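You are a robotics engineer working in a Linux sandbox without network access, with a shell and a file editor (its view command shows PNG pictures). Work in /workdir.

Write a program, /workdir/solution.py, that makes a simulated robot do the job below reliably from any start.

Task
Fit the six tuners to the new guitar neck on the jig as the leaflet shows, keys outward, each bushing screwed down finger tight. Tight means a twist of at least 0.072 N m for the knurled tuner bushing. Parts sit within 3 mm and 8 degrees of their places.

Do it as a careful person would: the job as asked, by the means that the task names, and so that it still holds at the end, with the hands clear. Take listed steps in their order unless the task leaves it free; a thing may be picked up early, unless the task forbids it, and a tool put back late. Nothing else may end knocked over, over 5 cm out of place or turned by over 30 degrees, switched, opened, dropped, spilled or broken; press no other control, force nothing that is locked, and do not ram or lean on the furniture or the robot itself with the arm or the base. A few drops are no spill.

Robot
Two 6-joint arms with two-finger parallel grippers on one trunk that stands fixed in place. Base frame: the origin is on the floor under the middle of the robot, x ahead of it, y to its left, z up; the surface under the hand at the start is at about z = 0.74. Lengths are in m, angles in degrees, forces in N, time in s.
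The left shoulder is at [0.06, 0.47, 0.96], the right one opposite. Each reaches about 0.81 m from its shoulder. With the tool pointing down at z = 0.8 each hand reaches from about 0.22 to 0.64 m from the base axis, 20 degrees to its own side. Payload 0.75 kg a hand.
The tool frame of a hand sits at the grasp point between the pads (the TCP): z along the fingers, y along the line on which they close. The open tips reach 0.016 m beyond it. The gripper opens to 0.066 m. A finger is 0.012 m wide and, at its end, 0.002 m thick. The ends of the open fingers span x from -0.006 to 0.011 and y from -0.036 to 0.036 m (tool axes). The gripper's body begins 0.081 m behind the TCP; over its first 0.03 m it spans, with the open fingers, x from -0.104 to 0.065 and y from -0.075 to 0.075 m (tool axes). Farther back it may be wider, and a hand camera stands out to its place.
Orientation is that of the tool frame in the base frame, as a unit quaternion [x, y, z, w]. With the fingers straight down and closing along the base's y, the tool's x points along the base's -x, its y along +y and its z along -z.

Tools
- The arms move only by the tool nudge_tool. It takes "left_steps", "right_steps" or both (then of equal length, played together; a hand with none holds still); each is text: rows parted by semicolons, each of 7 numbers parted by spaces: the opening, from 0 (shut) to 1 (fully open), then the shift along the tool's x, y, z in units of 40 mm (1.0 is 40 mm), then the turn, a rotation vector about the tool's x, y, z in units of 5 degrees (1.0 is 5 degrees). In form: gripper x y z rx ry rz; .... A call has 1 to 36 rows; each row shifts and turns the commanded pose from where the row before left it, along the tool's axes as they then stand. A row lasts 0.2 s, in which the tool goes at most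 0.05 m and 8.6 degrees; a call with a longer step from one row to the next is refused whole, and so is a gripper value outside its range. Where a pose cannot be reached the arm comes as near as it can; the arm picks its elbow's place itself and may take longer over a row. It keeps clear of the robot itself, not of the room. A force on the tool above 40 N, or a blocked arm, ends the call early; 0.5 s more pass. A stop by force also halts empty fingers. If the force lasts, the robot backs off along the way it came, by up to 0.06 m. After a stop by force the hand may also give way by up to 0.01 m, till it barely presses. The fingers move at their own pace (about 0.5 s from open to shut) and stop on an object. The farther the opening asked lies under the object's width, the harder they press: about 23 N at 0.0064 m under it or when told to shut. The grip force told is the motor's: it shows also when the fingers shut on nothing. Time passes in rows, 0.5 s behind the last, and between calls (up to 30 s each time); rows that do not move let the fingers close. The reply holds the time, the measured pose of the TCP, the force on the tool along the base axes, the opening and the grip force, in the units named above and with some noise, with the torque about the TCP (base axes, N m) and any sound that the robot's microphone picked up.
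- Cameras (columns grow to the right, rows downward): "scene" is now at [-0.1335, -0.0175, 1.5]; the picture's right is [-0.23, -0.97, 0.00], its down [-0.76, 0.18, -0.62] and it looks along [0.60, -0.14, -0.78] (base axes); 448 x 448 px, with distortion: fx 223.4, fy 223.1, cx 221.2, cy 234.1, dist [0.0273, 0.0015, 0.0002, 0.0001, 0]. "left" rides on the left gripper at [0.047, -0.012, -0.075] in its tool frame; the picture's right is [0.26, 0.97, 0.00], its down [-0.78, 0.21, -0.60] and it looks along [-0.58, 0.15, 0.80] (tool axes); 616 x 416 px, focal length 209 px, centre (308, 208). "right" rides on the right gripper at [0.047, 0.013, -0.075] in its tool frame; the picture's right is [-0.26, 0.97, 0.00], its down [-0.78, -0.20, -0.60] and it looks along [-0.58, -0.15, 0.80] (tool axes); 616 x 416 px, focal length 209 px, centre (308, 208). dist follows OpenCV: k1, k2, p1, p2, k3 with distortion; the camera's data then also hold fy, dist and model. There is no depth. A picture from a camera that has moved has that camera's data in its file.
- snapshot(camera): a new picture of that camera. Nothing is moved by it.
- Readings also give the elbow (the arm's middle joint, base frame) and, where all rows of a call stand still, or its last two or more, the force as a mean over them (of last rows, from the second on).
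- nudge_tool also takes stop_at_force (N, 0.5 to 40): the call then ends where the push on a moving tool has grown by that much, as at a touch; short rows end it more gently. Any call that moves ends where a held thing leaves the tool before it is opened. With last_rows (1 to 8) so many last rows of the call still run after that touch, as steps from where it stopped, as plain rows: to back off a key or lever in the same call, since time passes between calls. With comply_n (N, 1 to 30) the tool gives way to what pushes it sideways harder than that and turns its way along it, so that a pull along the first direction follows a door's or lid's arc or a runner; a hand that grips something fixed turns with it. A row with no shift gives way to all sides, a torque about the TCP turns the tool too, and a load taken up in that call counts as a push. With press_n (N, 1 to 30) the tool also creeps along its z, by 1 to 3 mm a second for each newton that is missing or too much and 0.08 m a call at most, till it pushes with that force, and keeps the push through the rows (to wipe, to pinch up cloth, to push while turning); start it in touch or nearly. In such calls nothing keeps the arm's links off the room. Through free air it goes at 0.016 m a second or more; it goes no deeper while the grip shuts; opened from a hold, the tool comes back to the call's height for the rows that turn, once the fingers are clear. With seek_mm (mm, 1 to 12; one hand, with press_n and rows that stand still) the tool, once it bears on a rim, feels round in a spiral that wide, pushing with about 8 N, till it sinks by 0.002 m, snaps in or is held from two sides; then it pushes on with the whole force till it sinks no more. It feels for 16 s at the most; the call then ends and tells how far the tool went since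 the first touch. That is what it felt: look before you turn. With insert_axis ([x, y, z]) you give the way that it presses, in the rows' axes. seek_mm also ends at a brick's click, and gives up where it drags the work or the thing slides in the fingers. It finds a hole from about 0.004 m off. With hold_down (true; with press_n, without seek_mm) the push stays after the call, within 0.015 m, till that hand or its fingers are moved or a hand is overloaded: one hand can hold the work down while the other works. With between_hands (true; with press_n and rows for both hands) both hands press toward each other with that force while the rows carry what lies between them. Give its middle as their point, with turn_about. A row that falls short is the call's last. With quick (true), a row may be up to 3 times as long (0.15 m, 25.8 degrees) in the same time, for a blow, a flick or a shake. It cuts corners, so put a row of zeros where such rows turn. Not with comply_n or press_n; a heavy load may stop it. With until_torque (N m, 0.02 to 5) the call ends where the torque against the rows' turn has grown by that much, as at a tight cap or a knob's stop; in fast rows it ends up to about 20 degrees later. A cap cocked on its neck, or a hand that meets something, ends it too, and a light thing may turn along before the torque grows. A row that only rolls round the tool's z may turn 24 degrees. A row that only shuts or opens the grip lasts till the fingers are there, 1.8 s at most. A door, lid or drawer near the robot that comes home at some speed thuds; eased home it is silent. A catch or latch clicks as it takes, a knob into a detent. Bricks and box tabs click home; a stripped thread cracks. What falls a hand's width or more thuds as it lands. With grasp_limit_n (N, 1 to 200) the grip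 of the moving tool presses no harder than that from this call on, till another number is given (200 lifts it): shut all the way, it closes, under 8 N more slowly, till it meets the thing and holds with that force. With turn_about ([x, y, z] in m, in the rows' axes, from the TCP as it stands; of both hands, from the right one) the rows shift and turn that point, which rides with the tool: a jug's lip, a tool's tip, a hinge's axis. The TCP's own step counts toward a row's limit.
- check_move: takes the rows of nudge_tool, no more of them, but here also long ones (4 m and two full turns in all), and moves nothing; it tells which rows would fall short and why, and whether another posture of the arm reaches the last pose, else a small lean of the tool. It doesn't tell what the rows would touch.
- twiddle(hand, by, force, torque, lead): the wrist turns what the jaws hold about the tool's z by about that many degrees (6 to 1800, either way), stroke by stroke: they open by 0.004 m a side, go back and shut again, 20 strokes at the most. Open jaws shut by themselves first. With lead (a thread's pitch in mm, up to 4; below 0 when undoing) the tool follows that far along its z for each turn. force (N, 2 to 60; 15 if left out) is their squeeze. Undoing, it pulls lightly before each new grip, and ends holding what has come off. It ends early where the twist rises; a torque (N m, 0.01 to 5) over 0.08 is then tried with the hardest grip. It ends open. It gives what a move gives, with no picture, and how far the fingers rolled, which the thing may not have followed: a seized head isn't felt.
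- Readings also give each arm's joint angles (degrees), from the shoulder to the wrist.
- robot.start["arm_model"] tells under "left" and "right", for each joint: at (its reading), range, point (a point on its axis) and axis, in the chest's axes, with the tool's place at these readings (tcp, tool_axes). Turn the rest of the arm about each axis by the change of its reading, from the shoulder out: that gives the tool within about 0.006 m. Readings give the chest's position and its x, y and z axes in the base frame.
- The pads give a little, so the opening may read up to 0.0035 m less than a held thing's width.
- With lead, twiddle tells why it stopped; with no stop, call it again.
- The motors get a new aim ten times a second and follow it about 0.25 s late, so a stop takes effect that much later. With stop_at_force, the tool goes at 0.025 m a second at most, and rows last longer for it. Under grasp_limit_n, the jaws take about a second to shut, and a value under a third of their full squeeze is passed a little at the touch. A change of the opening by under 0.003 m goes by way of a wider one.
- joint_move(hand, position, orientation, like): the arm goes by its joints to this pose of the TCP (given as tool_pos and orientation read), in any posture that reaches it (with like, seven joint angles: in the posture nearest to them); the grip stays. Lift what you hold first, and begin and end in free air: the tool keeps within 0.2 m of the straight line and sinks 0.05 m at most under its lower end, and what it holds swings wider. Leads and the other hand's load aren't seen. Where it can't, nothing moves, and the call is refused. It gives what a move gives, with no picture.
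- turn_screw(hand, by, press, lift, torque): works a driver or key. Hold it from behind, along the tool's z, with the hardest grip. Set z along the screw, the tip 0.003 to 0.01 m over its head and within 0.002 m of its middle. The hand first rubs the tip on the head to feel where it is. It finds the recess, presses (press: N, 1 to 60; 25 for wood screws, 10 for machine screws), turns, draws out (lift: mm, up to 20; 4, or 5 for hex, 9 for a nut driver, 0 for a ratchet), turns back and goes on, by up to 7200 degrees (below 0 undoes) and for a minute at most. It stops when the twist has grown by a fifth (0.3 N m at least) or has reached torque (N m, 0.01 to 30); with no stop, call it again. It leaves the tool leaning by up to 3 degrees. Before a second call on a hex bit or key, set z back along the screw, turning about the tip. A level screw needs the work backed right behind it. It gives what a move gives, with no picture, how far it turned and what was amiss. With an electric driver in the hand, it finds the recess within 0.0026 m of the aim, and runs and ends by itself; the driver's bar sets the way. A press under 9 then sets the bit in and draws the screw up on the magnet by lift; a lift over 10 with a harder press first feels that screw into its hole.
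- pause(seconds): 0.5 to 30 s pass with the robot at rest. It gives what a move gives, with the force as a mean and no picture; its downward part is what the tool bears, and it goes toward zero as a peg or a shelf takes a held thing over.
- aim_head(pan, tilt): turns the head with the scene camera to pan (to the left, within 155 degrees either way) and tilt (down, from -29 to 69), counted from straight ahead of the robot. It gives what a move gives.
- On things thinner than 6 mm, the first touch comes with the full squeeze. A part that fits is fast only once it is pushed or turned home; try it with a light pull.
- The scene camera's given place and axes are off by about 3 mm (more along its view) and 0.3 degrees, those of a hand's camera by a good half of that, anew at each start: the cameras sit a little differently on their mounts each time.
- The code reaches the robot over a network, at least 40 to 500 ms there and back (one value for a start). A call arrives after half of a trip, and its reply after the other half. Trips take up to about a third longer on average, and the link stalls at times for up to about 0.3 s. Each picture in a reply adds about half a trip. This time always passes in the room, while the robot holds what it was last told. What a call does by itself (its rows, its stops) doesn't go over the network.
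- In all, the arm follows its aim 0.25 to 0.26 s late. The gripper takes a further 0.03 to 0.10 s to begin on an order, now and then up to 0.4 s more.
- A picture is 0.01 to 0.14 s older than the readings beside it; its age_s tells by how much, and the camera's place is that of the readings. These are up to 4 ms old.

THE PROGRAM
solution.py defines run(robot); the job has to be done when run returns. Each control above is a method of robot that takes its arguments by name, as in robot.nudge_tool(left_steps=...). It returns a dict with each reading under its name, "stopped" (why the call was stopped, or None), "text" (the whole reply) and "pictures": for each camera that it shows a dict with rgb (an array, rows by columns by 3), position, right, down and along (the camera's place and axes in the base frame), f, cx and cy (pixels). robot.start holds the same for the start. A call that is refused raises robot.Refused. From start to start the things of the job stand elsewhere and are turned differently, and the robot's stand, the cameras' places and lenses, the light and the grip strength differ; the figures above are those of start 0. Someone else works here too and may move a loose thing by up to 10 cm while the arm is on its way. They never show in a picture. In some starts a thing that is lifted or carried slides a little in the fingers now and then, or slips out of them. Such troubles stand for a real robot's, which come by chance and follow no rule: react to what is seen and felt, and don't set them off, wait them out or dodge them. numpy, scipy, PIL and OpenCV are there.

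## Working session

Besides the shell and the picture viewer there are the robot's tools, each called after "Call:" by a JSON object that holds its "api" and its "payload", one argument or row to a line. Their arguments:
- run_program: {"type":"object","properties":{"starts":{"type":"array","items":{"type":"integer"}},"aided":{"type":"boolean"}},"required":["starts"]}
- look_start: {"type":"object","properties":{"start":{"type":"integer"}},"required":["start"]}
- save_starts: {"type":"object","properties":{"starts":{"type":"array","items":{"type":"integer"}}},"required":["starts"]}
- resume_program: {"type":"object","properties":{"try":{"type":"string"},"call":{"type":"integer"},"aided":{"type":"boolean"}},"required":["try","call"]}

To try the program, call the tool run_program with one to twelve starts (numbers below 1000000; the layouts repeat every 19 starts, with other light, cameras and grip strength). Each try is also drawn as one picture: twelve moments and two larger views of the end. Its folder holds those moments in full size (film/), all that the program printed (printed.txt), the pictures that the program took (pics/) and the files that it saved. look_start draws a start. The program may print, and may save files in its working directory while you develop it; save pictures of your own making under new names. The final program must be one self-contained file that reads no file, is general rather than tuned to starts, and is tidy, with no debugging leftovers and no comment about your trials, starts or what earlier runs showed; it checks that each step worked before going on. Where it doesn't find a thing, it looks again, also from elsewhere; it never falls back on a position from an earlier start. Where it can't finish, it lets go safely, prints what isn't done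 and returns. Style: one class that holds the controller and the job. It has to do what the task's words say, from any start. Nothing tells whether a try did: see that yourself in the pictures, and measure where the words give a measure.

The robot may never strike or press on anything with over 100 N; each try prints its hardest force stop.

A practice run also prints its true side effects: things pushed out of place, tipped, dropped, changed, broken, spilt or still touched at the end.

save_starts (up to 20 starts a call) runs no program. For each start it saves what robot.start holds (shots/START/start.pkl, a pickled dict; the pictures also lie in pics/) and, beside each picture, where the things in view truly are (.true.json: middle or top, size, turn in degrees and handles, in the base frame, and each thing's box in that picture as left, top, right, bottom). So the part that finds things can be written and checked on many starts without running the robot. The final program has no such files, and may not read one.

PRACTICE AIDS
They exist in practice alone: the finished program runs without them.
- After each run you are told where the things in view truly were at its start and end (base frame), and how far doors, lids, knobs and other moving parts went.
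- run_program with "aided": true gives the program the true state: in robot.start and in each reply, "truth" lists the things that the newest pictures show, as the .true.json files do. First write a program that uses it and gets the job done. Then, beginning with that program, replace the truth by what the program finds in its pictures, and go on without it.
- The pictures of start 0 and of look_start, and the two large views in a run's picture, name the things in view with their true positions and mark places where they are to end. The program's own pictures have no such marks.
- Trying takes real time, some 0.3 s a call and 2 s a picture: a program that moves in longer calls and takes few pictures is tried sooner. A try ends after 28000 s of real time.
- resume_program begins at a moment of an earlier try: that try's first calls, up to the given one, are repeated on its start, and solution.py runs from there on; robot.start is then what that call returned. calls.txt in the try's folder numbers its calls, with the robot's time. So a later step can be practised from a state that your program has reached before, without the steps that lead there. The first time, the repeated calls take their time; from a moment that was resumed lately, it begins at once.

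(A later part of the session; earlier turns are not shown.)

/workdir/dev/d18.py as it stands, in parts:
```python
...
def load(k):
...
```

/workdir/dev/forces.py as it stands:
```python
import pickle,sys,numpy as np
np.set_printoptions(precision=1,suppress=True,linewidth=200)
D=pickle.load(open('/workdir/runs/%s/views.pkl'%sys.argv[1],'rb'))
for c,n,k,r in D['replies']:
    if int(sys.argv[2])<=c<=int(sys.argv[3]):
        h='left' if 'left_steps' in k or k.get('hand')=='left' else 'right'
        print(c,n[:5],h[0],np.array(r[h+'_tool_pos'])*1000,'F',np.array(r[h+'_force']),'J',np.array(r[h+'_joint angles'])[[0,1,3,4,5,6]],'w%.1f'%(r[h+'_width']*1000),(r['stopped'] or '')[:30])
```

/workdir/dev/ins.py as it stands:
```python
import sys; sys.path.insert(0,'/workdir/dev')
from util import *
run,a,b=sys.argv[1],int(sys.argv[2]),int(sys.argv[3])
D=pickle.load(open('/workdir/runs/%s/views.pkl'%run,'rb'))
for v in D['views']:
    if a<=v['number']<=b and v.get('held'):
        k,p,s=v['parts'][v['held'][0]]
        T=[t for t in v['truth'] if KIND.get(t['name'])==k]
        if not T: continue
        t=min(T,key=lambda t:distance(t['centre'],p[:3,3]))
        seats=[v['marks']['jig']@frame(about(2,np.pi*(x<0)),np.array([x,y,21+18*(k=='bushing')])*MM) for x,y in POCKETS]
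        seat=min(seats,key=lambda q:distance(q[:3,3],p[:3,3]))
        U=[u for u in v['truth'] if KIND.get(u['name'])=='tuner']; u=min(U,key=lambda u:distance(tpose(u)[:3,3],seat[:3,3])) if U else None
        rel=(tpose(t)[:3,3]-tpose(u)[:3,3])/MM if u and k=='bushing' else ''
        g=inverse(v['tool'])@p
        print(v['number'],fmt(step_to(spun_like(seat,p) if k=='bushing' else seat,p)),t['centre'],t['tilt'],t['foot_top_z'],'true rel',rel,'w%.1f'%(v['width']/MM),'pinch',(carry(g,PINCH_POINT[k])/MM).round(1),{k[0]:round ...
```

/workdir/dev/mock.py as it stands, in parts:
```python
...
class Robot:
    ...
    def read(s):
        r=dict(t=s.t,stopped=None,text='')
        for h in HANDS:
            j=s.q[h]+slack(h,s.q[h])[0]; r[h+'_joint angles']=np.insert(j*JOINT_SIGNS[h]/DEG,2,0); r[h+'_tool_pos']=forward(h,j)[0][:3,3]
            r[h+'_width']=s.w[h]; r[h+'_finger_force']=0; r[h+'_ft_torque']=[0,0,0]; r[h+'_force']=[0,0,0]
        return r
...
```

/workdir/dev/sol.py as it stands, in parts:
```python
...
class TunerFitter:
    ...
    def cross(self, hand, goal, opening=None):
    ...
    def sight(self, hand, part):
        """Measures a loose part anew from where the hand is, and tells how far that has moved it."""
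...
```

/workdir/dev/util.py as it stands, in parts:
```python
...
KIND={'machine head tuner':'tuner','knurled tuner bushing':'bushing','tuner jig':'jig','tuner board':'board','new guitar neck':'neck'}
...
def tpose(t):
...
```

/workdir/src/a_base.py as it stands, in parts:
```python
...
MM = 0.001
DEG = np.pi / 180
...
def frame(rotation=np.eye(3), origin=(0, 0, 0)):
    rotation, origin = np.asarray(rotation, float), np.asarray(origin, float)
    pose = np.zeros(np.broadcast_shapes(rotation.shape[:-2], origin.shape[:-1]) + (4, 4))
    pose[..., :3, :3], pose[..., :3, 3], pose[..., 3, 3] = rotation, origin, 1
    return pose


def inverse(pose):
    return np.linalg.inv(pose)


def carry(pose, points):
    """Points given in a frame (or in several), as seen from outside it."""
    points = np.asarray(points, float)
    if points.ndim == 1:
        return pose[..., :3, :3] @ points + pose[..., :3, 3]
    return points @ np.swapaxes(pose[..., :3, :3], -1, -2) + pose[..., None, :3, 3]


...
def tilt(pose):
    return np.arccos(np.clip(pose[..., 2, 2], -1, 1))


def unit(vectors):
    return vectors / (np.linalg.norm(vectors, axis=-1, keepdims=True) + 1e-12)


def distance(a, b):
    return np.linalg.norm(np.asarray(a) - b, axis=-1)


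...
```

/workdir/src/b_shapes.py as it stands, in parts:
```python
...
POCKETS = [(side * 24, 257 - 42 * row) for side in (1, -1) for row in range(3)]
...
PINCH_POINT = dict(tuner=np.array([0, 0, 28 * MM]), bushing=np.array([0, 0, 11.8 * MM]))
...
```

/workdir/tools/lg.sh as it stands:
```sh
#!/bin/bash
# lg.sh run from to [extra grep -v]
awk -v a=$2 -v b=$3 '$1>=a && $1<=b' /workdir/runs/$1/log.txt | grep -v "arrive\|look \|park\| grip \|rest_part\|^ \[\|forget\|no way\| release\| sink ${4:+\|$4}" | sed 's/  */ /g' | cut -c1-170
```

```bash
cd /workdir; grep -h "COMPLAIN" runs/024_start92/log.txt | head -8; tools/lg.sh 024_start92 1056 1262 "measure_grip" | cut -c1-160 | head -70
```

```text
 167  427  945  COMPLAIN the tuner has slipped out
 657 1212 2733  COMPLAIN a bushing does not go in
1148 2129 5129  COMPLAIN a bushing is not where it was
1243 2298 5452  COMPLAIN a bushing does not sit in its place
1249 2314 5484  COMPLAIN no bushing is within reach
1255 2341 5529  COMPLAIN no bushing is within reach
1261 2370 5572  COMPLAIN no bushing is within reach
1267 2399 5612  COMPLAIN no bushing is within reach
1058 1921 4615 seated bushing@[566 -13 787]/1 view213 -> [566 -13 782]/180 fit 0.87 (-0.4 -0.2 3.4 | 0.2 -0.1 0.0) truth [0.569, -0.01, 0.789] yaw -4.0 tilt 0 z
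1058 1921 4615 turn_bushing right map [566 -13 782]/180 bushing@[566 -13 787]/1
1061 1929 4632 stroke right -> deg 63 tq 0.05 w 14.1/21 start [-2.6 -0.5 -3.7] end [ 0.1 -0.7 -2.6] yaw -67.0 z 0.782
1064 1936 4651 stroke right -> deg 63 tq 0.12 w 14.3/18 start [0.4 0.4 1.7] end [ 1.3 -0.7 -0.3] yaw -130.0 z 0.781
1067 1943 4667 stroke right -> deg 63 tq 0.06 w 14.5/20 start [-0.5 -1.2 -2. ] end [ 1. -0.7 -1.2] yaw 167.0 z 0.781
1070 1951 4681 stroke right -> deg 63 tq 0.08 w 13.9/19 start [-0.5 -0.2 -0.6] end [ 2. -0.6 -0.6] yaw 104.0 z 0.781
1073 1958 4697 stroke right -> deg 63 tq 0.12 w 14.4/20 start [-0.4 0.2 -0.7] end [ 0.6 -0.9 -0.1] yaw 44.0 z 0.781
1076 1965 4716 stroke right -> deg 63 tq 0.09 w 14.1/21 start [-0.3 -0. 0.5] end [ 1.6 -0.6 0.2] yaw -20.0 z 0.781
1079 1973 4736 stroke right -> deg 63 tq 0.07 w 13.9/19 start [ 0.7 -0.7 -0.5] end [ 1.3 -0.8 -0.7] yaw -83.0 z 0.781
1082 1975 4743 seated bushing@[566 -13 787]/1 view214 -> [566 -14 781]/180 fit 0.89 (-0.4 -0.3 2.4 | -0.2 -0.2 -0.0) truth [0.569, -0.01, 0.788] yaw -83.0 tilt 
1082 1975 4743 turn_bushing right map [566 -14 781]/180 bushing@[566 -13 787]/1
1085 1983 4759 stroke right -> deg 63 tq 0.10 w 14.2/18 start [0. 1.5 1.4] end [1.9 0.1 2.2] yaw -145.0 z 0.78
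1088 1990 4778 stroke right -> deg 63 tq 0.11 w 14.1/20 start [ 1. 0. -0.6] end [ 0.9 -0.9 0.3] yaw 153.0 z 0.78
1091 1997 4797 stroke right -> deg 63 tq 0.04 w 14.1/21 start [-1.1 0. -0.4] end [ 0.6 -0.3 0.2] yaw 92.0 z 0.78
1094 2005 4817 stroke right -> deg 63 tq 0.10 w 14.1/19 start [-0.1 -0.5 -0.7] end [ 1.3 -0.3 0.6] yaw 29.0 z 0.78
1097 2012 4837 stroke right -> deg 63 tq 0.11 w 14.0/20 start [-0.2 0. 0.3] end [ 0.9 -0.3 0.9] yaw -34.0 z 0.78
1100 2020 4857 stroke right -> deg 63 tq 0.09 w 14.0/20 start [ 0.2 -0.1 -0.5] end [ 1.8 -0.1 0.6] yaw -94.0 z 0.78
1103 2027 4877 stroke right -> deg 63 tq 0.07 w 13.9/21 start [0.9 0.4 0.3] end [ 1.3 -0.1 0.9] yaw -157.0 z 0.78
1106 2029 4890 seated bushing@[566 -13 787]/1 view215 -> [566 -14 780]/180 fit 0.90 (-0.4 -0.1 1.2 | 0.1 -0.4 0.0) truth [0.569, -0.01, 0.787] yaw -157.0 tilt 0
1106 2029 4890 turn_bushing right map [566 -14 780]/180 bushing@[566 -13 787]/1
1109 2037 4905 stroke right -> deg 63 tq 0.08 w 13.6/18 start [0.4 0.6 1.1] end [ 2.2 -0.3 2.1] yaw 141.0 z 0.779
1112 2044 4926 stroke right -> deg 63 tq 0.06 w 14.3/19 start [0.1 0.4 0.3] end [ 0.5 -0.6 -0.2] yaw 79.0 z 0.779
1115 2052 4951 stroke right -> deg 63 tq 0.12 w 14.4/19 start [-0.6 -1. -0.5] end [ 0.2 -0.3 -0.7] yaw 19.0 z 0.779
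1118 2058 4967 stroke right -> deg 28 tq -0.03 w 14.2/21 start [ 0.9 -1.1 -0.2] end [0.9 0.5 0.7] yaw -4.0 z 0.779
1121 2063 4981 stroke right -> deg 28 tq -0.03 w 14.0/19 start [ 0.3 -1.2 -0.6] end [0.9 0.8 0.1] yaw -11.0 z 0.779
1124 2068 4992 stroke right -> deg 28 tq 0.01 w 13.9/19 start [-0.6 0.3 -0.1] end [1.5 1.1 0.5] yaw -13.0 z 0.779
1127 2073 5004 stroke right -> deg 28 tq 0.02 w 13.6/19 start [-0.8 0. -0.2] end [0.3 0.4 0.2] yaw -13.0 z 0.779
1130 2075 5015 seated bushing@[566 -13 787]/1 view216 -> [566 -14 779]/180 fit 0.88 (0.4 -0.2 0.3 | 0.2 -0.1 0.0) truth [0.568, -0.011, 0.786] yaw -13.0 tilt 0 
1130 2075 5015 turn_bushing right map [566 -14 779]/180 bushing@[566 -13 787]/1
1133 2081 5027 stroke right -> deg 28 tq 0.05 w 14.0/18 start [ 1.1 -0.7 -0.1] end [0.3 0.3 0.1] yaw -17.0 z 0.779
1136 2087 5044 stroke right -> deg 0 tq -0.02 w 11.6/18 start [0.5 1.5 2. ] end [2.7 2.6 4.2] yaw -20.0 z 0.779
1139 2089 5050 seated bushing@[566 -13 787]/1 view217 -> [565 -14 779]/179 fit 0.84 (0.6 -0.1 0.1 | 0.2 -0.4 0.0) truth [0.566, -0.011, 0.786] yaw -20.0 tilt 0 
1139 2089 5050 turn_bushing right map [565 -14 779]/180 bushing@[566 -13 787]/1
1142 2095 5065 stroke right -> deg 28 tq 0.01 w 14.3/19 start [-0.3 -1.2 0.1] end [0.6 0.7 0.1] yaw -23.0 z 0.779
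1145 2098 5076 seated bushing@[566 -13 787]/1 view218 -> [564 -14 779]/180 fit 0.87 (0.4 -0.2 0.3 | 0.2 -0.3 0.0) truth [0.566, -0.011, 0.786] yaw -23.0 tilt 0 
1145 2098 5076 CHECKPOINT 1145 cpu 357 rss 348 jig [0.593, -0.226, 0.759] yaw -89.0
1145 2098 5076 fit_one bushing 5
1145 2098 5100 route bushing@[439 322 755]/180 [564 -56 786]/180 -> leg(left n2 c7.6 [479 371 755]/39) 19.6s
1145 2098 5100 pick bushing@[439 322 755]/180 leg(left n2 c7.6 [479 371 755]/39) [564 -56 786]/180
1148 2129 5129 lose bushing@[439 322 755]/180
1148 2129 5129 MISHAP sight a bushing is not where it was
1148 2129 5129 COMPLAIN a bushing is not where it was
1148 2129 5129 CHECKPOINT 1148 cpu 377 rss 348 -
1148 2129 5129 fit_one bushing 5
1150 2136 5138 inspect [409.1 370.7 747. ]
1154 2144 5151 recognise [view221 view222] tuner [409.1 370.7 747. ] -> [[415 371 741]/180 0.2388] 
1154 2144 5152 recognise [view221 view222] bushing [409.1 370.7 747. ] -> [[410 371 755]/0 0.7551] 
1154 2144 5168 route bushing@[410 371 755]/180 [564 -56 786]/180 -> leg(left n2 c8.7 [485 414 758]/44) 15.3s
1154 2144 5168 pick bushing@[410 371 755]/180 leg(left n2 c8.7 [485 414 758]/44) [564 -56 786]/180
1156 2168 5189 sight left bushing@[410 371 756]/180 -> 0.0006164 [410 371 756]/0 truth [0.409, 0.374, 0.747] yaw 92.0 tilt 180 z [0.74, 0.755]
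1163 2175 5209 route bushing@[410 371 756]/180 [564 -56 786]/180 left -> leg(left n2 c5.0 [484 413 758]/46) 10.8s
1163 2175 5209 set_down left leg(left n2 c5.0 [484 413 758]/46)
1170 2198 5253 route bushing@[481 413 746]/90 [564 -56 786]/180 -> leg(left n1 c3.3 [559 -51 809]/46) 8.3s
1170 2198 5253 pick bushing@[481 413 746]/90 leg(left n1 c3.3 [559 -51 809]/46) [564 -56 786]/180
1172 2212 5265 sight left bushing@[479 413 747]/92 -> 0.001986 [479 413 747]/88 truth [0.48, 0.425, 0.748] yaw 165.0 tilt 90 z [0.737, 0.758]
1181 2221 5277 route bushing@[479 413 747]/92 [564 -56 786]/180 left -> leg(left n1 c0.9 [558 -50 810]/46) 0.1s
1181 2221 5277 insert left [558 -50 810]/46 5
1231 2269 5400 push_home left 5
1238 2276 5426 seated bushing@[564 -58 790]/2 view246 -> None fit 0.33 (0.1 -0.6 15.6 | -0.2 -0.0 0.0) truth [0.566, -0.011, 0.786] yaw -23.0 tilt 0 z [0.779, 0
1241 2289 5441 seated bushing@[564 -58 790]/2 view247 -> None fit 0.21 (-1.1 2.2 -2.2 | -0.3 -0.1 -0.0) truth [0.566, -0.011, 0.786] yaw -23.0 tilt 0 z [0.779, 
1243 2298 5452 seated bushing@[564 -58 790]/2 view248 -> None fit 0.28 (-1.0 -2.6 -5.1 | 0.2 -0.0 0.0) truth [0.566, -0.011, 0.786] yaw -23.0 tilt 0 z [0.779, 0
1243 2298 5452 lose bushing@[564 -58 790]/2
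1243 2298 5452 MISHAP insert a bushing does not sit in its place
1243 2298 5452 COMPLAIN a bushing does not sit in its place
1243 2298 5452 CHECKPOINT 1243 cpu 431 rss 348 jig [0.593, -0.226, 0.759] yaw -89.0
1243 2298 5452 fit_one bushing 5
1245 2304 5459 inspect [485.6 -25.5 747. ]
1249 2314 5475 recognise [view250 view251] tuner [485.6 -25.5 747. ] -> [[466 -33 759]/100 0.1296] 
1249 2314 5476 recognise [view250 view251] bushing [485.6 -25.5 747. ] -> [[492 -19 745]/111 0.7933] 
1249 2314 5484 lose bushing@[492 -19 745]/69
```

```bash
cd /workdir/dev; python ins.py 024_start92 226 246 | cut -c1-190;  grep -n "insert\|COMPLAIN" ../runs/024_start92/log.txt | awk '$2>560 && $2<700'; grep "look " ../runs/024_start92/log.txt | awk '$1>585 && $1<700' | sed -n '1p;$p'
```

```text
227 (-83.9 384.9 -10.7 mm | -88.64 23.46 0.00 deg) [0.48, 0.425, 0.77] 90 [0.759, 0.78] true rel [-85.492 393.471  -2.   ] w14.0 pinch [ 3.  -0.  14.6] {}
229 (-2.4 -3.4 30.4 mm | -0.58 -1.20 -0.00 deg) [0.56, -0.054, 0.815] 1 [0.808, 0.823] true rel [-6.498 -1.236 47.   ] w14.0 pinch [ 0.9  0.2 13.3] {'j': 0.72, 'n': 0.66}
230 (1.6 -0.7 21.6 mm | -0.48 -0.19 0.00 deg) [0.565, -0.052, 0.809] 1 [0.801, 0.816] true rel [-1.498  0.764 40.   ] w14.0 pinch [ 2.9  0.6 14.4] {'j': 0.69, 'n': 0.62}
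232 (0.7 -0.4 28.1 mm | 0.07 -0.21 -0.00 deg) [0.564, -0.052, 0.818] 0 [0.81, 0.825] true rel [-2.498  0.764 49.   ] w14.0 pinch [ 4.6  0.3 15.8] {'j': 0.72, 'n': 0.69}
233 (0.7 -1.2 21.8 mm | -0.65 -0.30 0.00 deg) [0.564, -0.052, 0.809] 1 [0.801, 0.816] true rel [-2.498  0.764 40.   ] w14.0 pinch [ 2.7  0.4 14.4] {'j': 0.68, 'n': 0.61}
235 (0.4 -1.1 28.9 mm | -0.35 -0.44 0.00 deg) [0.564, -0.052, 0.817] 1 [0.809, 0.824] true rel [-2.498  0.764 48.   ] w14.0 pinch [ 3.3  0.5 15. ] {'j': 0.74, 'n': 0.67}
236 (0.4 -0.1 21.6 mm | -0.72 -0.22 0.00 deg) [0.564, -0.051, 0.809] 1 [0.801, 0.816] true rel [-3.498  1.764 40.   ] w14.0 pinch [ 3.   0.5 14.3] {'j': 0.65, 'n': 0.62}
238 (-0.0 0.6 31.7 mm | -0.21 -0.34 -0.00 deg) [0.564, -0.051, 0.819] 0 [0.812, 0.827] true rel [-3.498  1.764 51.   ] w14.0 pinch [ 3.   0.2 14.4] {'j': 0.74, 'n': 0.68}
239 (0.9 -0.1 21.8 mm | -0.55 -0.63 0.00 deg) [0.564, -0.052, 0.809] 1 [0.801, 0.816] true rel [-3.498  1.764 40.   ] w14.0 pinch [ 2.9  0.4 14.1] {'j': 0.69, 'n': 0.6}
241 (0.3 0.6 27.7 mm | -0.14 -0.60 -0.00 deg) [0.564, -0.051, 0.816] 0 [0.808, 0.824] true rel [-3.498  1.764 47.   ] w14.0 pinch [ 3.9  0.6 15. ] {'j': 0.73, 'n': 0.65}
242 (0.5 -0.2 21.8 mm | -0.74 -0.51 0.00 deg) [0.564, -0.052, 0.809] 1 [0.801, 0.816] true rel [-3.498  1.764 40.   ] w14.0 pinch [ 2.7  0.5 14.3] {'j': 0.68, 'n': 0.6}
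244 (0.2 -0.3 29.5 mm | -0.31 -0.60 -0.00 deg) [0.563, -0.052, 0.818] 1 [0.811, 0.826] true rel [-4.498  0.764 50.   ] w14.0 pinch [ 4.2  0.7 15.2] {'j': 0.73, 'n': 0.68}
245 (-1.6 2.3 13.8 mm | -0.45 -0.18 0.00 deg) [0.561, -0.049, 0.801] 1 [0.793, 0.809] true rel [-6.498  3.764 32.   ] w66.0 pinch [ 2.6  0.5 14.2] {'j': 0.59, 'n': 0.74}
670: 592 1156 2576   insert right [611 -18 809]/45 1
739: 657 1212 2733    MISHAP insert a bushing does not go in
740: 657 1212 2733  COMPLAIN a bushing does not go in
772: 678 1244 2783   insert right [610 -16 808]/45 1
 592 1156 2576    look 145 right b0.98 n0.56 j0.90 0.6s
 694 1261 2818   look 179 right f0.88 b0.99 n0.81 0.2s
```

```bash
cd /workdir/dev; cat t22.py; cat util.py | head -60
```

```text
from util import *
import sys,re
for k in (57,61,63,64,65,69,70,72,73,74):
    run='022_start%d'%k
    D=pickle.load(open('/workdir/runs/%s/views.pkl'%run,'rb')); last=None; print(run)
    for v in D['views']:
        if not v.get('held') or 'marks' not in v: continue
        kind,p,s=v['parts'][v['held'][0]]
        if kind!='bushing': continue
        J=v['marks']['jig']; N=v['marks']['neck']; rel=step_to(J@frame(origin=np.array([0,257,27])*MM),N)
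        seats=[J@frame(origin=np.array([x,y,21+18])*MM) for x,y in POCKETS]; seat=min(seats,key=lambda q:distance(q[:3,3],p[:3,3]))
        d=(p-seat)[:3,3]/MM
        if np.hypot(*d[:2])>6 or d[2]>24: continue
        T={t['name']:t for t in v['truth']}
        tb=min([t for t in v['truth'] if KIND.get(t['name'])=='bushing'],key=lambda t:distance(t['centre'],p[:3,3]))
        U=[u for u in v['truth'] if KIND.get(u['name'])=='tuner']; u=min(U,key=lambda u:distance(tpose(u)[:3,3],seat[:3,3]))
        true=(tpose(tb)[:3,3]-tpose(u)[:3,3])/MM-(0,0,18)
        sight=unit((p[:3,3]-v['pose'][:3,3])*(1,1,0)); e=d-true
        tn=T.get('new guitar neck'); tj=T.get('tuner jig')
        print(' v%d lean %2.0f err along %4.1f across %4.1f z %4.1f'%(v['number'],180-tilt(v['tool'])/DEG,e@sight,np.cross(sight,e)[2],e[2]),'sight',sight[:2].round(1),'neck-jig',fmt(rel),'true',tn and tj and ((np.array(tn['centre'])-tj['centre'])/MM).round(0),{k[0]:round(a,2) for k,a in v['agreement'].items() if k!='board'})
from sol import *
import sol,pickle,json,time
np.set_printoptions(precision=3,suppress=True,linewidth=200)
KIND={'machine head tuner':'tuner','knurled tuner bushing':'bushing','tuner jig':'jig','tuner board':'board','new guitar neck':'neck'}
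def truth0(k):
    out={}
    for f in ('scene','left','right'):
        for t in json.load(open(f'/workdir/shots/{k}/pics/000_{f}.true.json'))['things']: out[(t['name'],tuple(t['centre']))]=t
    return list(out.values())
def tpose(t):
    k=KIND[t['name']]; R=about(2,(t['yaw']+90)*DEG); c=np.array(t['centre'],float)
    if k in('jig','board'):
        if R[1,1]<0: R=R@about(2,np.pi)
        return frame(R,[c[0],c[1],TABLE])
    if k=='neck':
        if R[1,1]<0: R=R@about(2,np.pi)
        return frame(R,c+R@[0,.2703,0]+[0,0,t['foot_top_z'][0]-c[2]])
    if k=='tuner': return frame(R,c-R@[.0135,0,0]+[0,0,t['foot_top_z'][0]-c[2]])
    return frame(R,[c[0],c[1],t['foot_top_z'][0]])
def fmt(s): return '(%s mm | %s deg)'%(' '.join('%.1f'%(x/MM) for x in s[:3]),' '.join('%.2f'%(x/DEG) for x in s[3:]))
def draw(view,items,scale=2,crop=None):
    im=cv2.resize(view.image.clip(0,255).astype(np.uint8),None,fx=scale,fy=scale,interpolation=cv2.INTER_CUBIC)
    for body,pose,col in items:
        e=outline(body,carry(inverse(pose),view.pose[:3,3])); px=project(view,carry(pose,e.points)); ok=shows(view,px) if col!=(0,255,255) else shows(view,px,0*view.hidden)
        for u in (px[ok]+.5)*scale-.5: cv2.circle(im,(int(u[0]*8),int(u[1]*8)),6,col,-1,shift=3)
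    if crop is not None:
        c,h=crop; x,y=((np.array(c)+.5)*scale).astype(int); h=int(h*scale)
        im=cv2.copyMakeBorder(im,2*h,2*h,2*h,2*h,cv2.BORDER_CONSTANT); x=np.clip(x,-h,im.shape[1]-3*h); y=np.clip(y,-h,im.shape[0]-3*h); im=im[y+h:y+3*h,x+h:x+3*h]
    return im
def grid(ims,cols,out='/tmp/m.png'):
    h=max(i.shape[0] for i in ims);w=max(i.shape[1] for i in ims)
    W=np.zeros((h*((len(ims)+cols-1)//cols),w*cols,3),np.uint8)
    for k,i in enumerate(ims): W[k//cols*h:k//cols*h+i.shape[0],k%cols*w:k%cols*w+i.shape[1]]=i
    cv2.imwrite(out,W[...,::-1])
class Fake:
    def __init__(s,start): s.start=start; s.now=start
    def snapshot(s,camera): return s.now
import glob
class Run:
    def __init__(s,run):
        s.D=pickle.load(open(f'/workdir/runs/{run}/views.pkl','rb')); s.views={v['number']:v for v in s.D['views']}; s.replies=s.D['replies']
        s.files=sorted((f for f in glob.glob(f'/workdir/runs/{run}/pics/*.png') if not f.split('/')[-1].startswith('000')),key=lambda f:int(f.split('/')[-1].split('_')[0]))
        s.files=s.files[len(s.files)-len(s.views):] if len(s.files)>len(s.views) else s.files
    def view(s,n,grow=4):
        d=s.views[n]; im=cv2.imread(s.files[n-1])[...,::-1].astype(np.float32)
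        v=Record(image=im,hidden=np.zeros(im.shape[:2],np.uint8),**d)
        if v.camera in HANDS: v.fingers=finger_shape(v.width); paint(v.hidden,v,v.fingers.blocks,v.tool,1,grow=grow)
        return v
    def show(s,n,scale=2,crop=None,plain=False):
        v=s.view(n); items=[]
        if not plain and hasattr(v,'marks'):
            items=[(SHAPES[k],p,(255,0,255)) for k,p in v.marks.items()]+[(SHAPES[k],p,(0,255,0) if i in v.held else (255,0,0)) for i,(k,p,seat) in enumerate(v.parts)]
        im=draw(v,items,scale,crop); cv2.putText(im,str(n),(4,16),0,.6,(255,255,0),2); return im
```

```bash
cd /workdir/dev; cat > t23.py <<'EOF'
from util import *
import sys,re
for run in sorted(glob.glob('/workdir/runs/%s_start*'%sys.argv[1])):
    D=pickle.load(open(run+'/views.pkl','rb')); print(run[-11:]); groups=[]
    for v in D['views']:
        if not v.get('held') or 'marks' not in v or not v['truth']: continue
        kind,p,s=v['parts'][v['held'][0]]
        if kind!='bushing': continue
        N=v['marks']['neck']
        seats=[N@frame(origin=np.array([x,y-257,10.6])*MM) for x,y in POCKETS]; i=int(np.argmin([distance(q[:3,3],p[:3,3]) for q in seats])); seat=seats[i]
        d=(p-seat)[:3,3]/MM
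        if np.hypot(*d[:2])>8 or d[2]>24: continue
        tb=min([t for t in v['truth'] if KIND.get(t['name'])=='bushing'],key=lambda t:distance(t['centre'],p[:3,3]))
        U=[u for u in v['truth'] if KIND.get(u['name'])=='tuner']
        if not U: continue
        u=min(U,key=lambda u:distance(tpose(u)[:3,3],seat[:3,3]))
        true=(tpose(tb)[:3,3]-tpose(u)[:3,3])/MM-(0,0,18)
        if np.hypot(*true[:2])>15: true=true*np.nan
        sv=p[:3,3]-v['pose'][:3,3]; sight=unit(sv*(1,1,0)); e=d-true
        row=dict(n=v['number'],hand=v['camera'][0],seat=i,lean=180-tilt(v['tool'])/DEG,head=np.arctan2(sight[1],sight[0])/DEG,along=e@sight,across=np.cross(sight,e)[2],z=e[2],d=(d@sight,np.cross(sight,d)[2],d[2]),ag=v['agreement'],pinch=carry(inverse(v['tool'])@p,PINCH_POINT[kind])/MM)
        if groups and groups[-1][-1]['seat']==i and v['number']-groups[-1][-1]['n']<5: groups[-1].append(row)
        else: groups.append([row])
    for g in groups:
        r=g[0]; print('  v%3d %s s%d lean %2.0f hd %4.0f n%d err %4.1f %4.1f z %4.1f'%(r['n'],r['hand'],r['seat'],r['lean'],r['head'],len(g),*[np.mean([x[k] for x in g]) for k in('along','across','z')]),' '.join('%s%.2f'%(k[0],a) for k,a in sorted(r['ag'].items())),'land %.1f %.1f %.1f'%g[-1]['d'])
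EOF
python t23.py 024
```

```text
024_start76
  v108 r s0 lean 41 hd   37 n1 err -0.1 -0.6 z  0.8 b0.99 n0.73 land -0.5 -0.3 13.8
  v119 l s1 lean 50 hd  -37 n1 err  0.7 -0.0 z  1.4 j0.77 n0.48 land 0.3 -0.3 14.4
  v133 r s2 lean 28 hd   20 n1 err  1.1  0.8 z  0.4 b0.99 n0.66 land 0.3 0.1 14.4
  v148 l s3 lean 40 hd  -50 n1 err  1.8  0.0 z -0.4 j0.48 n0.72 land 1.4 -0.4 16.6
  v159 l s4 lean 41 hd  -37 n1 err  1.8  0.3 z  0.4 j0.52 n0.60 land 1.4 -0.0 16.4
  v170 l s5 lean 45 hd  -37 n1 err  0.2  0.1 z  1.4 j0.53 n0.56 land -0.2 -0.2 16.4
024_start79
  v129 r s0 lean 36 hd   35 n2 err -0.6 -0.1 z -0.6 b0.99 n0.69 land -0.7 0.1 14.3
  v143 r s1 lean 29 hd   35 n1 err  0.5 -0.6 z -0.6 b0.95 n0.76 land 0.1 -0.3 14.4
  v154 r s2 lean 41 hd   65 n1 err -1.0 -1.2 z -0.0 b0.97 n0.73 land -1.2 -0.7 15.0
  v165 l s3 lean 34 hd  -37 n1 err -0.3  0.1 z  1.8 b0.99 j0.52 n0.66 land -0.5 -0.4 14.8
  v176 l s4 lean 41 hd  -38 n1 err  1.7 -0.5 z -0.5 j0.51 n0.61 land 0.8 -0.2 15.5
  v187 l s5 lean 46 hd  -51 n1 err  1.9 -0.5 z  0.2 j0.72 n0.65 land 1.0 -0.4 15.2
024_start80
  v167 l s0 lean 45 hd  -24 n1 err -0.2 -0.5 z  0.1 j0.12 n0.56 land 0.4 -0.5 14.1
  v178 r s1 lean 47 hd   34 n1 err  0.5 -0.3 z -0.7 b0.98 n0.78 land -0.1 -0.2 14.3
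  v197 r s2 lean 41 hd   20 n1 err  1.3 -0.4 z -1.0 b0.98 n0.65 land 0.7 -0.4 14.0
  v209 l s3 lean 35 hd  -37 n1 err  0.7 -0.3 z -0.6 b0.97 j0.62 n0.52 land 1.1 -0.0 14.4
  v220 l s4 lean 41 hd  -37 n1 err  1.1 -0.1 z  0.4 j0.53 n0.51 land 0.1 0.4 14.4
  v239 r s5 lean 45 hd   54 n1 err  2.2  0.6 z -0.5 b0.97 j0.46 n0.73 land 1.5 -0.5 17.5
024_start82
  v113 l s0 lean 45 hd  -36 n1 err -0.6 -0.5 z  1.3 j0.75 n0.54 land -1.0 -0.8 13.3
  v128 l s1 lean 50 hd  -37 n1 err -1.3  0.3 z  0.5 j0.82 n0.52 land -0.4 -0.0 13.5
  v146 r s2 lean 41 hd   23 n1 err  0.8 -0.2 z -0.2 b0.97 n0.67 land 0.4 0.2 13.8
  v157 l s3 lean 36 hd  -35 n1 err  0.8  0.8 z  0.2 b0.99 j0.57 n0.79 land 0.4 0.5 14.2
  v168 l s4 lean 41 hd  -36 n1 err  1.8  0.1 z  0.2 j0.58 n0.64 land 1.4 -0.2 16.2
  v183 r s5 lean 50 hd   55 n1 err  2.2 -0.5 z -0.2 b0.98 j0.41 n0.63 land 1.1 -0.7 16.8
024_start83
  v100 r s0 lean 21 hd   34 n1 err -0.9 -0.5 z -0.4 b0.99 n0.66 land -0.3 -0.6 14.6
  v111 r s1 lean 21 hd   35 n1 err  0.2 -0.6 z  0.2 b0.97 n0.69 land -0.2 -0.3 14.2
  v122 r s2 lean 46 hd   69 n1 err -1.4 -0.3 z  0.3 b0.99 n0.61 land -1.0 -0.7 14.3
  v133 l s3 lean 35 hd  -50 n1 err  1.3 -0.5 z -0.3 j0.63 n0.84 land 0.2 -0.2 14.7
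  v147 l s4 lean 45 hd  -40 n1 err  2.3 -0.6 z -0.6 j0.59 n0.65 land 1.3 -0.2 16.4
  v169 l s5 lean 50 hd  -54 n2 err  1.9  0.1 z  1.0 j0.70 n0.62 land 0.8 0.5 20.3
  v182 r s5 lean  1 hd   28 n1 err  1.1 -0.1 z  0.5 j0.51 n0.82 land 0.6 -0.1 14.5
024_start85
  v114 l s0 lean 29 hd  -20 n1 err -0.7  0.1 z -0.2 b0.97 j0.61 n0.72 land -0.2 0.2 13.8
  v125 l s1 lean 35 hd  -23 n1 err  1.4  0.8 z -0.5 n0.70 land 0.9 0.6 15.5
  v136 l s2 lean 41 hd  -24 n1 err  1.1  1.0 z  2.4 n0.68 land 0.7 0.8 18.4
  v148 l s3 lean 21 hd  -19 n1 err  1.1  0.6 z -0.0 b0.98 j0.61 n0.78 land 0.6 0.5 14.0
  v159 l s4 lean 40 hd   -6 n6 err  3.9 -0.1 z -0.9 b0.98 j0.31 n0.79 land -4.2 -1.9 14.3
  v192 l s4 lean 45 hd    5 n4 err  3.9 -0.5 z -0.5 b0.98 j0.41 n0.80 land -3.6 0.3 13.6
  v859 l s4 lean 45 hd    6 n4 err  4.2 -0.8 z -0.5 b0.99 j0.34 n0.81 land -3.7 -1.4 14.7
  v1320 l s4 lean 50 hd    5 n4 err  3.9 -0.5 z -0.2 b0.99 j0.33 n0.78 land 3.2 0.1 16.2
024_start88
  v 99 l s0 lean 28 hd  -21 n1 err  0.8  0.2 z -0.9 b0.99 j0.61 n0.71 land 0.4 0.0 14.1
  v110 l s1 lean 35 hd  -37 n1 err -0.6 -0.3 z  0.5 j0.92 n0.66 land -0.2 -0.0 13.5
  v121 r s2 lean 42 hd   36 n1 err  0.7 -0.7 z  0.4 b0.99 n0.72 land 0.3 -0.4 15.4
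  v132 l s3 lean 20 hd  -34 n1 err  0.3  0.7 z -0.5 b0.98 j0.78 n0.79 land -0.1 0.4 15.5
  v143 l s4 lean 28 hd  -36 n1 err  0.8  0.6 z -0.1 j0.70 n0.70 land 0.4 0.3 14.9
  v157 l s5 lean 45 hd   -9 n1 err  2.1  0.4 z -0.3 j0.38 n0.76 land 1.6 0.6 15.7
024_start89
  v109 r s0 lean 42 hd   37 n1 err -0.5 -0.4 z -0.2 b0.99 n0.62 land -0.9 -0.1 12.8
  v120 r s1 lean 29 hd   35 n1 err -0.0  0.0 z -0.1 b0.98 n0.74 land 0.4 -0.2 13.9
  v131 r s2 lean 28 hd   20 n1 err  1.1 -0.5 z -0.3 b0.97 n0.68 land 0.7 -0.4 14.7
  v142 l s3 lean 34 hd  -39 n1 err -1.2  0.0 z  0.4 b0.97 j0.72 n0.77 land -0.8 0.4 14.4
  v153 l s4 lean 42 hd  -37 n2 err  0.3  0.2 z  3.9 j0.59 n0.73 land -0.6 0.4 14.5
  v171 r s5 lean 34 hd   52 n1 err  1.6 -1.4 z -0.1 b0.97 j0.48 n0.72 land 1.3 -1.0 15.9
024_start90
  v101 l s0 lean 35 hd  -21 n1 err -0.3 -0.1 z  0.4 b0.99 n0.71 land 0.2 0.1 13.4
  v112 l s1 lean 46 hd  -38 n1 err  0.3 -1.3 z  0.6 j0.92 n0.61 land 0.2 -0.4 14.6
  v123 l s2 lean 51 hd  -21 n1 err  0.1 -0.5 z  0.9 n0.65 land 0.3 0.4 15.9
  v138 l s3 lean 28 hd  -19 n1 err  1.7  1.0 z  0.4 b0.98 j0.52 n0.75 land 1.2 0.9 16.4
  v149 l s4 lean 35 hd  -34 n1 err  2.3 -0.1 z  0.4 j0.59 n0.72 land 1.3 0.5 16.4
  v164 l s5 lean 41 hd  -36 n1 err  0.3  0.1 z  0.1 j0.69 n0.59 land 0.8 0.4 15.1
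024_start91
  v136 r s0 lean 36 hd   36 n2 err -1.2  0.2 z  0.6 b0.99 n0.68 land -2.1 0.1 13.2
  v150 r s1 lean 29 hd   35 n1 err  0.4  0.1 z -0.3 b0.99 n0.75 land -0.1 0.4 13.7
  v161 r s2 lean 28 hd   20 n1 err  0.5  0.2 z  0.7 b0.98 n0.64 land -0.0 0.4 14.7
  v172 l s3 lean 36 hd  -36 n1 err  2.8 -0.1 z -0.6 b0.95 j0.66 n0.71 land 1.8 0.4 16.4
  v182 l s4 lean 39 hd  -36 n2 err  1.4  0.7 z -0.5 j0.58 n0.67 land 1.1 0.8 15.5
  v301 l s5 lean 45 hd  -36 n1 err  1.0 -1.0 z -0.2 j0.58 n0.59 land 0.8 0.1 15.8
024_start92
  v135 l s0 lean 46 hd  -22 n1 err -0.0  0.1 z  1.0 b0.99 n0.62 land -0.4 -0.3 14.0
  v148 r s1 lean 46 hd   34 n9 err  2.5 -0.4 z -0.3 b0.97 n0.77 land -1.1 -0.7 21.6
  v177 r s1 lean 46 hd   24 n1 err  2.0 -0.9 z  0.3 b0.99 n0.53 land 0.6 -0.3 15.3
  v189 r s2 lean 36 hd   20 n1 err  1.6  0.2 z -0.0 b0.99 n0.67 land 1.1 0.4 16.0
  v200 l s3 lean 36 hd  -36 n1 err  0.5 -0.0 z  0.4 b0.99 j0.67 n0.60 land 0.9 0.3 15.4
  v211 l s4 lean 41 hd  -36 n1 err -0.5 -0.3 z  1.1 j0.55 n0.63 land -0.1 0.0 13.1
  v230 l s5 lean 45 hd  -39 n6 err  3.7  0.6 z -0.2 j0.69 n0.62 land -3.2 0.3 13.9
024_start93
  v117 l s0 lean 36 hd  -37 n1 err -0.6 -0.6 z  0.8 j0.92 n0.52 land -0.2 -0.3 13.8
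  v128 r s1 lean 36 hd   36 n1 err  0.3 -0.8 z  0.6 b0.97 n0.75 land -0.1 -0.6 14.6
  v139 r s2 lean 46 hd    7 n1 err -0.9  0.2 z -0.3 n0.65 land -0.4 0.2 13.7
  v150 l s3 lean 29 hd  -37 n1 err -1.4  1.1 z  2.2 b0.99 j0.66 n0.79 land -0.5 0.8 15.2
  v161 l s4 lean 38 hd  -38 n1 err  1.9  0.9 z  0.3 j0.59 n0.67 land 1.5 0.6 15.3
  v172 l s5 lean 42 hd  -40 n1 err  1.2  0.3 z  0.2 j0.67 n0.58 land 0.8 -0.0 14.2
```

```bash
cd /workdir/dev; cat > t24.py <<'EOF'
import sys,re,glob,pickle,numpy as np
kind=sys.argv[2]
for run in sorted(glob.glob('/workdir/runs/%s_start*'%sys.argv[1])):
    R={c:(n,k,r) for c,n,k,r in pickle.load(open(run+'/views.pkl','rb'))['replies']}
    L=open(run+'/log.txt').read().split('\n'); out=[]; cur=None
    for i,l in enumerate(L):
        w=l.split()
        if len(w)>4 and w[3]=='fit_one': cur=w[4]
        if len(w)>4 and w[3]=='push_home' and cur==kind:
            h=w[4]; c=int(w[0]); j=i+1; hs=[]
            while L[j].split()[3]=='sink': hs.append(float(L[j].split()[5])*1000); j+=1
            z=[R[x][2][h+'_tool_pos'][2]*1000 for x in [c-1]+list(range(c+1,c+1+len(hs)))]
            f=[R[x][2][h+'_force'][2] for x in [c-1]+list(range(c+1,c+1+len(hs)))]
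            ok=next((('None' not in m) for m in L[j:j+12] if ' seated ' in m),None)
            out.append('%s%s F%s'%('' if ok else '**',','.join('%.1f'%d for d in -np.diff(z)),','.join('%.0f'%x for x in f)))
    print(run[-2:],' | '.join(out))
EOF
python t24.py 024 bushing; python ins.py 024_start92 146 172 | awk 'NR%2==0' | cut -c1-120
```

```text
76 6.0 F4,5 | 8.3 F5,6 | 6.8 F4,5 | 7.2,2.6 F5,5,6 | 6.8,2.6 F4,5,5 | 7.0,2.3 F5,5,4
79 8.2 F5,4 | 7.4 F4,5 | 7.7 F6,5 | 4.7,2.0 F4,7,8 | 6.7 F5,4 | 7.3 F5,5
80 6.8 F4,4 | 8.5 F4,6 | 7.2 F3,5 | 6.8 F5,5 | 6.5 F6,4 | 7.6,2.9 F6,6,6
82 5.9 F5,4 | 6.2 F5,5 | 5.1 F4,4 | 7.4 F5,4 | 7.3 F5,5 | 7.2,3.2 F5,6,5
83 7.5 F4,4 | 7.0 F6,5 | 7.3 F4,6 | 6.3 F4,4 | 7.7 F4,6 | 7.6 F5,5
85 6.7 F3,5 | 6.8 F5,4 | 9.3,1.7 F4,6,7 | 6.4 F6,5 | **1.2,0.5,1.8 F4,9,14,17 | **0.7,0.4,3.9 F5,12,16,18 | **1.5,0.6,2.7 F4,10,16,17 | 7.4 F4,6
88 6.5 F5,4 | 6.1 F5,6 | 6.6 F5,5 | 7.8 F4,4 | 7.5 F4,5 | 7.2 F6,5
89 6.5 F5,5 | 6.1 F4,6 | 6.4 F5,4 | 7.6 F4,4 | 7.6 F4,6 | 7.4 F4,4
90 6.3 F3,4 | 7.8 F5,5 | 7.7 F6,6 | 8.1 F5,4 | 7.9 F4,4 | 7.8 F4,4
91 6.4 F4,4 | 6.3 F4,5 | 6.9 F4,5 | 6.4,2.9 F5,6,6 | 7.4 F4,6 | 8.0 F5,5
92 7.6 F5,4 | 6.4 F4,6 | 8.0 F5,5 | 7.4 F4,5 | 5.2 F4,5 | **0.1,0.4,2.2 F6,11,15,16
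93 6.0 F5,4 | 7.9 F5,5 | 7.5 F5,5 | 4.2,2.6 F5,8,8 | 6.3 F5,4 | 7.4 F4,5
148 (1.2 2.2 21.7 mm | 0.38 -0.55 -0.00 deg) [0.617, -0.009, 0.809] 0 [0.801, 0.816] true rel [-2.5  1.  40. ] w13.9 pin
151 (0.5 2.3 21.7 mm | 0.48 -0.76 -0.00 deg) [0.617, -0.009, 0.809] 0 [0.801, 0.816] true rel [-2.502  1.236 40.   ] w13
154 (0.7 1.6 21.7 mm | 0.55 -0.87 -0.00 deg) [0.617, -0.01, 0.809] 0 [0.801, 0.816] true rel [-2.502 -0.764 40.   ] w14.
157 (0.9 0.8 21.6 mm | 0.42 -0.55 -0.00 deg) [0.617, -0.01, 0.809] 0 [0.801, 0.816] true rel [-2.5 -1.  40. ] w14.0 pinc
160 (0.9 0.7 21.5 mm | 0.50 -0.61 -0.00 deg) [0.617, -0.01, 0.808] 0 [0.8, 0.815] true rel [-1.5  0.  39. ] w14.0 pinch 
163 (-0.5 0.2 21.8 mm | 0.47 -0.62 -0.00 deg) [0.616, -0.011, 0.809] 0 [0.801, 0.816] true rel [-2.5 -1.  40. ] w14.0 pi
166 (-0.9 0.6 21.6 mm | 0.57 -0.54 -0.00 deg) [0.616, -0.011, 0.809] 0 [0.801, 0.816] true rel [-2.5 -1.  40. ] w14.0 pi
169 (-0.1 -0.9 21.6 mm | 0.48 -0.73 -0.00 deg) [0.616, -0.012, 0.809] 0 [0.801, 0.816] true rel [-3.5 -2.  40. ] w14.0 p
```

```bash
cd /workdir; for k in 79 80 83 91; do grep -H COMPLAIN runs/024_start$k/log.txt | cut -c6-150; done; tools/lg.sh 024_start79 100 330 "measure_grip\|seated\|push_home\|CHECKP" | grep -B12 -A14 "within reach" | cut -c1-165 | head -70
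```

```text
024_start79/log.txt: 279  690 1467  COMPLAIN there is no way to take a tuner to its place
024_start79/log.txt: 279  690 1479  COMPLAIN no tuner is within reach
024_start79/log.txt: 287  753 1577  COMPLAIN there is no way to take a tuner to its place
024_start79/log.txt: 287  753 1589  COMPLAIN no tuner is within reach
024_start80/log.txt: 156  337  830  COMPLAIN the fingers missed a tuner
024_start80/log.txt: 181  391  939  COMPLAIN the fingers missed a tuner
024_start83/log.txt:1019 1884 4443  COMPLAIN the robot refused a move: it found no way there; nothing moved
024_start91/log.txt: 335  734 1707  COMPLAIN the neck is not seen in the fingers
024_start91/log.txt: 934 1871 4665  COMPLAIN a bushing is not where it was
 231 598 1276 set_down left leg(left n2 c1.3 [324 34 775]/6)
 238 613 1304 route tuner@[320 38 738]/0 [519 -64 761]/180 -> leg(right n1 c0.4 [519 -64 798]/20) 0.2s
 238 613 1304 pick tuner@[320 38 738]/0 leg(right n1 c0.4 [519 -64 798]/20) [519 -64 761]/180
 241 624 1320 sight right tuner@[321 38 738]/0 -> 0.001342 [321 38 738]/180 truth [0.309, 0.034, 0.76] yaw 120.0 tilt 0 z [0.74, 0.781]
 250 635 1337 route tuner@[321 38 738]/0 [519 -64 761]/180 right -> leg(right n1 c-0.5 [519 -63 799]/19) 0.1s
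 250 635 1337 insert right [519 -63 799]/19 4
 276 666 1408 fit_one tuner 5
 276 666 1427 route tuner@[513 270 753]/105 [ 519 -106 761]/180 -> leg(left n2 c5.1 [325 35 780]/46) 12.6s
 276 666 1427 pick tuner@[513 270 753]/105 leg(left n2 c5.1 [325 35 780]/46) [ 519 -106 761]/180
 279 690 1453 sight left tuner@[513 268 750]/110 -> 0.00666 [513 268 750]/70 truth [0.523, 0.297, 0.748] yaw 99.0 tilt 106 z [0.732, 0.764]
 279 690 1467 fit_one tuner 5
 279 690 1479 lose tuner@[513 268 750]/110
 279 690 1479 MISHAP fit_one no tuner is within reach
 279 690 1479 COMPLAIN no tuner is within reach
 279 690 1479 fit_one tuner 5
 281 720 1508 inspect [543.5 283.4 747. ]
 285 733 1528 recognise [view89 view90] tuner [543.5 283.4 747. ] -> [[514 271 753]/75 0.589] 
 285 733 1530 recognise [view89 view90] bushing [543.5 283.4 747. ] -> [[549 282 733]/147 0.3361] 
 285 733 1541 route tuner@[514 271 753]/105 [ 519 -106 761]/180 -> leg(left n2 c5.3 [325 34 780]/46) 10.3s
 285 733 1541 pick tuner@[514 271 753]/105 leg(left n2 c5.3 [325 34 780]/46) [ 519 -106 761]/180
 287 753 1566 sight left tuner@[514 269 752]/110 -> 0.005905 [514 269 752]/70 truth [0.523, 0.297, 0.748] yaw 99.0 tilt 106 z [0.732, 0.764]
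 287 753 1577 fit_one tuner 5
 287 753 1589 lose tuner@[514 269 752]/110
 287 753 1589 MISHAP fit_one no tuner is within reach
 287 753 1589 COMPLAIN no tuner is within reach
 287 753 1589 fit_one tuner 5
 289 780 1617 inspect [543.8 284.7 747. ]
 293 789 1632 recognise [view93 view94] tuner [543.8 284.7 747. ] -> [[514 271 754]/75 0.6377] 
 293 789 1634 recognise [view93 view94] bushing [543.8 284.7 747. ] -> [[541 291 746]/131 0.3629] 
 293 789 1652 route tuner@[514 271 754]/105 [ 519 -106 761]/180 -> leg(left n2 c5.9 [326 39 775]/46) 16.2s
 293 789 1652 pick tuner@[514 271 754]/105 leg(left n2 c5.9 [326 39 775]/46) [ 519 -106 761]/180
 295 814 1677 sight left tuner@[514 270 754]/106 -> 0.001166 [514 270 754]/74 truth [0.523, 0.297, 0.748] yaw 99.0 tilt 106 z [0.732, 0.764]
 304 825 1706 route tuner@[514 270 754]/106 [ 519 -106 761]/180 left -> leg(left n2 c2.9 [325 39 774]/43) 11.8s
 304 825 1706 set_down left leg(left n2 c2.9 [325 39 774]/43)
 311 852 1746 route tuner@[324 33 738]/0 [ 519 -106 761]/180 -> leg(right n1 c0.6 [ 519 -106 798]/20) 0.2s
 311 852 1746 pick tuner@[324 33 738]/0 leg(right n1 c0.6 [ 519 -106 798]/20) [ 519 -106 761]/180
 314 862 1758 sight right tuner@[324 33 739]/0 -> 0.00144 [324 33 739]/180 truth [0.311, 0.038, 0.76] yaw 78.0 tilt 0 z [0.74, 0.781]
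 321 871 1772 route tuner@[324 33 739]/0 [ 519 -106 761]/180 right -> leg(right n1 c-0.6 [ 519 -106 799]/19) 0.1s
 321 871 1772 insert right [ 519 -106 799]/19 5
```

```bash
cd /workdir; tools/lg.sh 024_start80 135 215 "measure_grip\|seated\|push_home\|CHECKP\|recognise" | cut -c1-185 | head -50; cd dev; python forces.py 024_start80 143 157
```

```text
 139 296 738 fit_one tuner 2
 139 296 751 route tuner@[559 205 752]/0 [621 -53 761]/180 -> leg(left n2 c3.2 [363 58 777]/10) 4.9s
 139 296 766 route tuner@[428 345 740]/1 [621 -53 761]/180 -> leg(left n2 c3.2 [363 70 776]/0) 4.8s
 139 296 774 route tuner@[678 228 740]/0 [621 -53 761]/180 -> leg(left n2 c4.0 [358 -46 777]/28) 4.6s
 139 296 786 route tuner@[375 316 744]/14 [621 -53 761]/180 -> leg(left n2 c3.3 [364 69 775]/10) 4.8s
 139 296 786 pick tuner@[428 345 740]/1 leg(left n2 c3.2 [363 70 776]/0) [621 -53 761]/180
 141 320 808 sight left tuner@[428 345 739]/1 -> 0.0008137 [428 345 739]/179 truth [0.423, 0.331, 0.76] yaw 178.0 tilt 0 z [0.74, 0.781]
 146 327 816 ! joint_move stopped (left hand): the force on the tool passed its limit at 40 N (the readings are from after the stop); the commanded pose is now the measur
 148 329 819 ! joint_move stopped (left hand): the force on the tool passed its limit at 40 N (the readings are from after the stop); the commanded pose is now the measur
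 151 331 823 ! joint_move stopped (left hand): the force on the tool passed its limit at 40 N (the readings are from after the stop); the commanded pose is now the measur
 153 333 826 ! joint_move stopped (left hand): the force on the tool passed its limit at 49 N (the readings are from after the stop); the commanded pose is now the measur
 156 337 830 lose tuner@[428 345 739]/1
 156 337 830 MISHAP pick the fingers missed a tuner
 156 337 830 COMPLAIN the fingers missed a tuner
 156 337 831 fit_one tuner 2
 160 342 839 inspect [430.4 314. 747. ]
 164 349 865 route tuner@[559 205 752]/0 [621 -53 761]/180 -> leg(left n2 c3.6 [360 60 777]/10) 4.7s
 164 349 873 route tuner@[678 228 740]/0 [621 -53 761]/180 -> leg(left n2 c4.1 [358 -46 777]/28) 4.6s
 164 349 881 route tuner@[375 316 744]/14 [621 -53 761]/180 -> leg(left n2 c3.7 [363 71 776]/0) 4.9s
 164 349 891 route tuner@[433 343 741]/1 [621 -53 761]/180 -> leg(left n2 c3.4 [363 69 776]/0) 4.8s
 164 349 891 pick tuner@[433 343 741]/1 leg(left n2 c3.4 [363 69 776]/0) [621 -53 761]/180
 166 377 919 sight left tuner@[433 343 739]/0 -> 0.001785 [433 343 739]/180 truth [0.427, 0.33, 0.76] yaw 177.0 tilt 0 z [0.74, 0.781]
 181 391 939 lose tuner@[433 343 739]/0
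 181 391 939 MISHAP pick the fingers missed a tuner
 181 391 939 COMPLAIN the fingers missed a tuner
 181 391 939 fit_one tuner 2
 183 394 948 inspect [390.1 342.8 747. ]
 187 407 978 inspect [388.9 357.8 747. ]
 191 421 1012 inspect [403.8 350.1 747. ]
 195 437 1047 inspect [394.6 327.7 747. ]
143 joint l [431.6 342.1 802.5] F [-4.9  1.   4. ] J [ 17.5  23.4 111.1   4.1  44.2 -58.6] w18.8 
144 joint l [432.9 341.5 796.7] F [-3.1  2.9 30.4] J [ 17.5  24.1 111.2   4.2  42.9 -58.9] w19.2 
145 joint l [432.7 341.6 797.2] F [ 4.4 -2.6  5. ] J [ 17.5  24.1 111.2   4.2  43.  -58.7] w18.9 
146 joint l [433.8 341.6 797.5] F [-0.3  0.   2.6] J [ 17.6  23.9 111.3   4.1  42.5 -58.8] w19.2 stopped (left hand): the force
147 joint l [433.  341.6 797.4] F [ 4.5 -1.9  4.3] J [ 17.5  23.9 111.4   4.2  42.7 -58.3] w19.2 
148 joint l [434.3 341.2 797.5] F [-0.4  0.7  3.5] J [ 17.5  23.9 111.4   4.2  42.2 -58.6] w19.0 stopped (left hand): the force
149 joint l [432.6 341.7 797.5] F [ 1.9 -0.7  3.3] J [ 17.6  23.9 111.4   4.2  42.7 -58.6] w18.7 
150 joint l [434.2 341.  796.7] F [ 0.6  0.9 31. ] J [ 17.5  24.  111.4   4.4  42.1 -58.9] w18.9 
151 joint l [434.7 341.2 797.4] F [0.  0.7 3.7] J [ 17.6  23.9 111.4   4.1  42.1 -58.8] w19.0 stopped (left hand): the force
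152 joint l [434.2 340.8 796.5] F [ 1.   2.5 38.1] J [ 17.6  24.  111.5   4.5  42.  -59.3] w18.8 
153 joint l [435.8 340.6 797.6] F [-1.6  1.   4.3] J [ 17.6  23.9 111.5   4.   41.8 -59.2] w19.0 stopped (left hand): the force
154 nudge l [436.1 339.4 799.3] F [ 0.4 -0.4  3.7] J [ 17.6  23.7 111.5   4.6  41.7 -59.6] w0.0 
155 nudge l [436.1 339.4 799.2] F [-4.   1.1  3.4] J [ 17.6  23.7 111.5   4.6  41.7 -59.6] w14.2 
156 nudge l [433.1 339.2 825.8] F [-0.4  0.1 -8.2] J [ 17.6  20.1 110.9   4.8  46.4 -59.3] w14.2 
157 nudge l [430.7 339.  836.6] F [-0.2 -0.2 -7.9] J [ 17.6  18.5 110.7   4.9  48.3 -59.3] w14.2 
```

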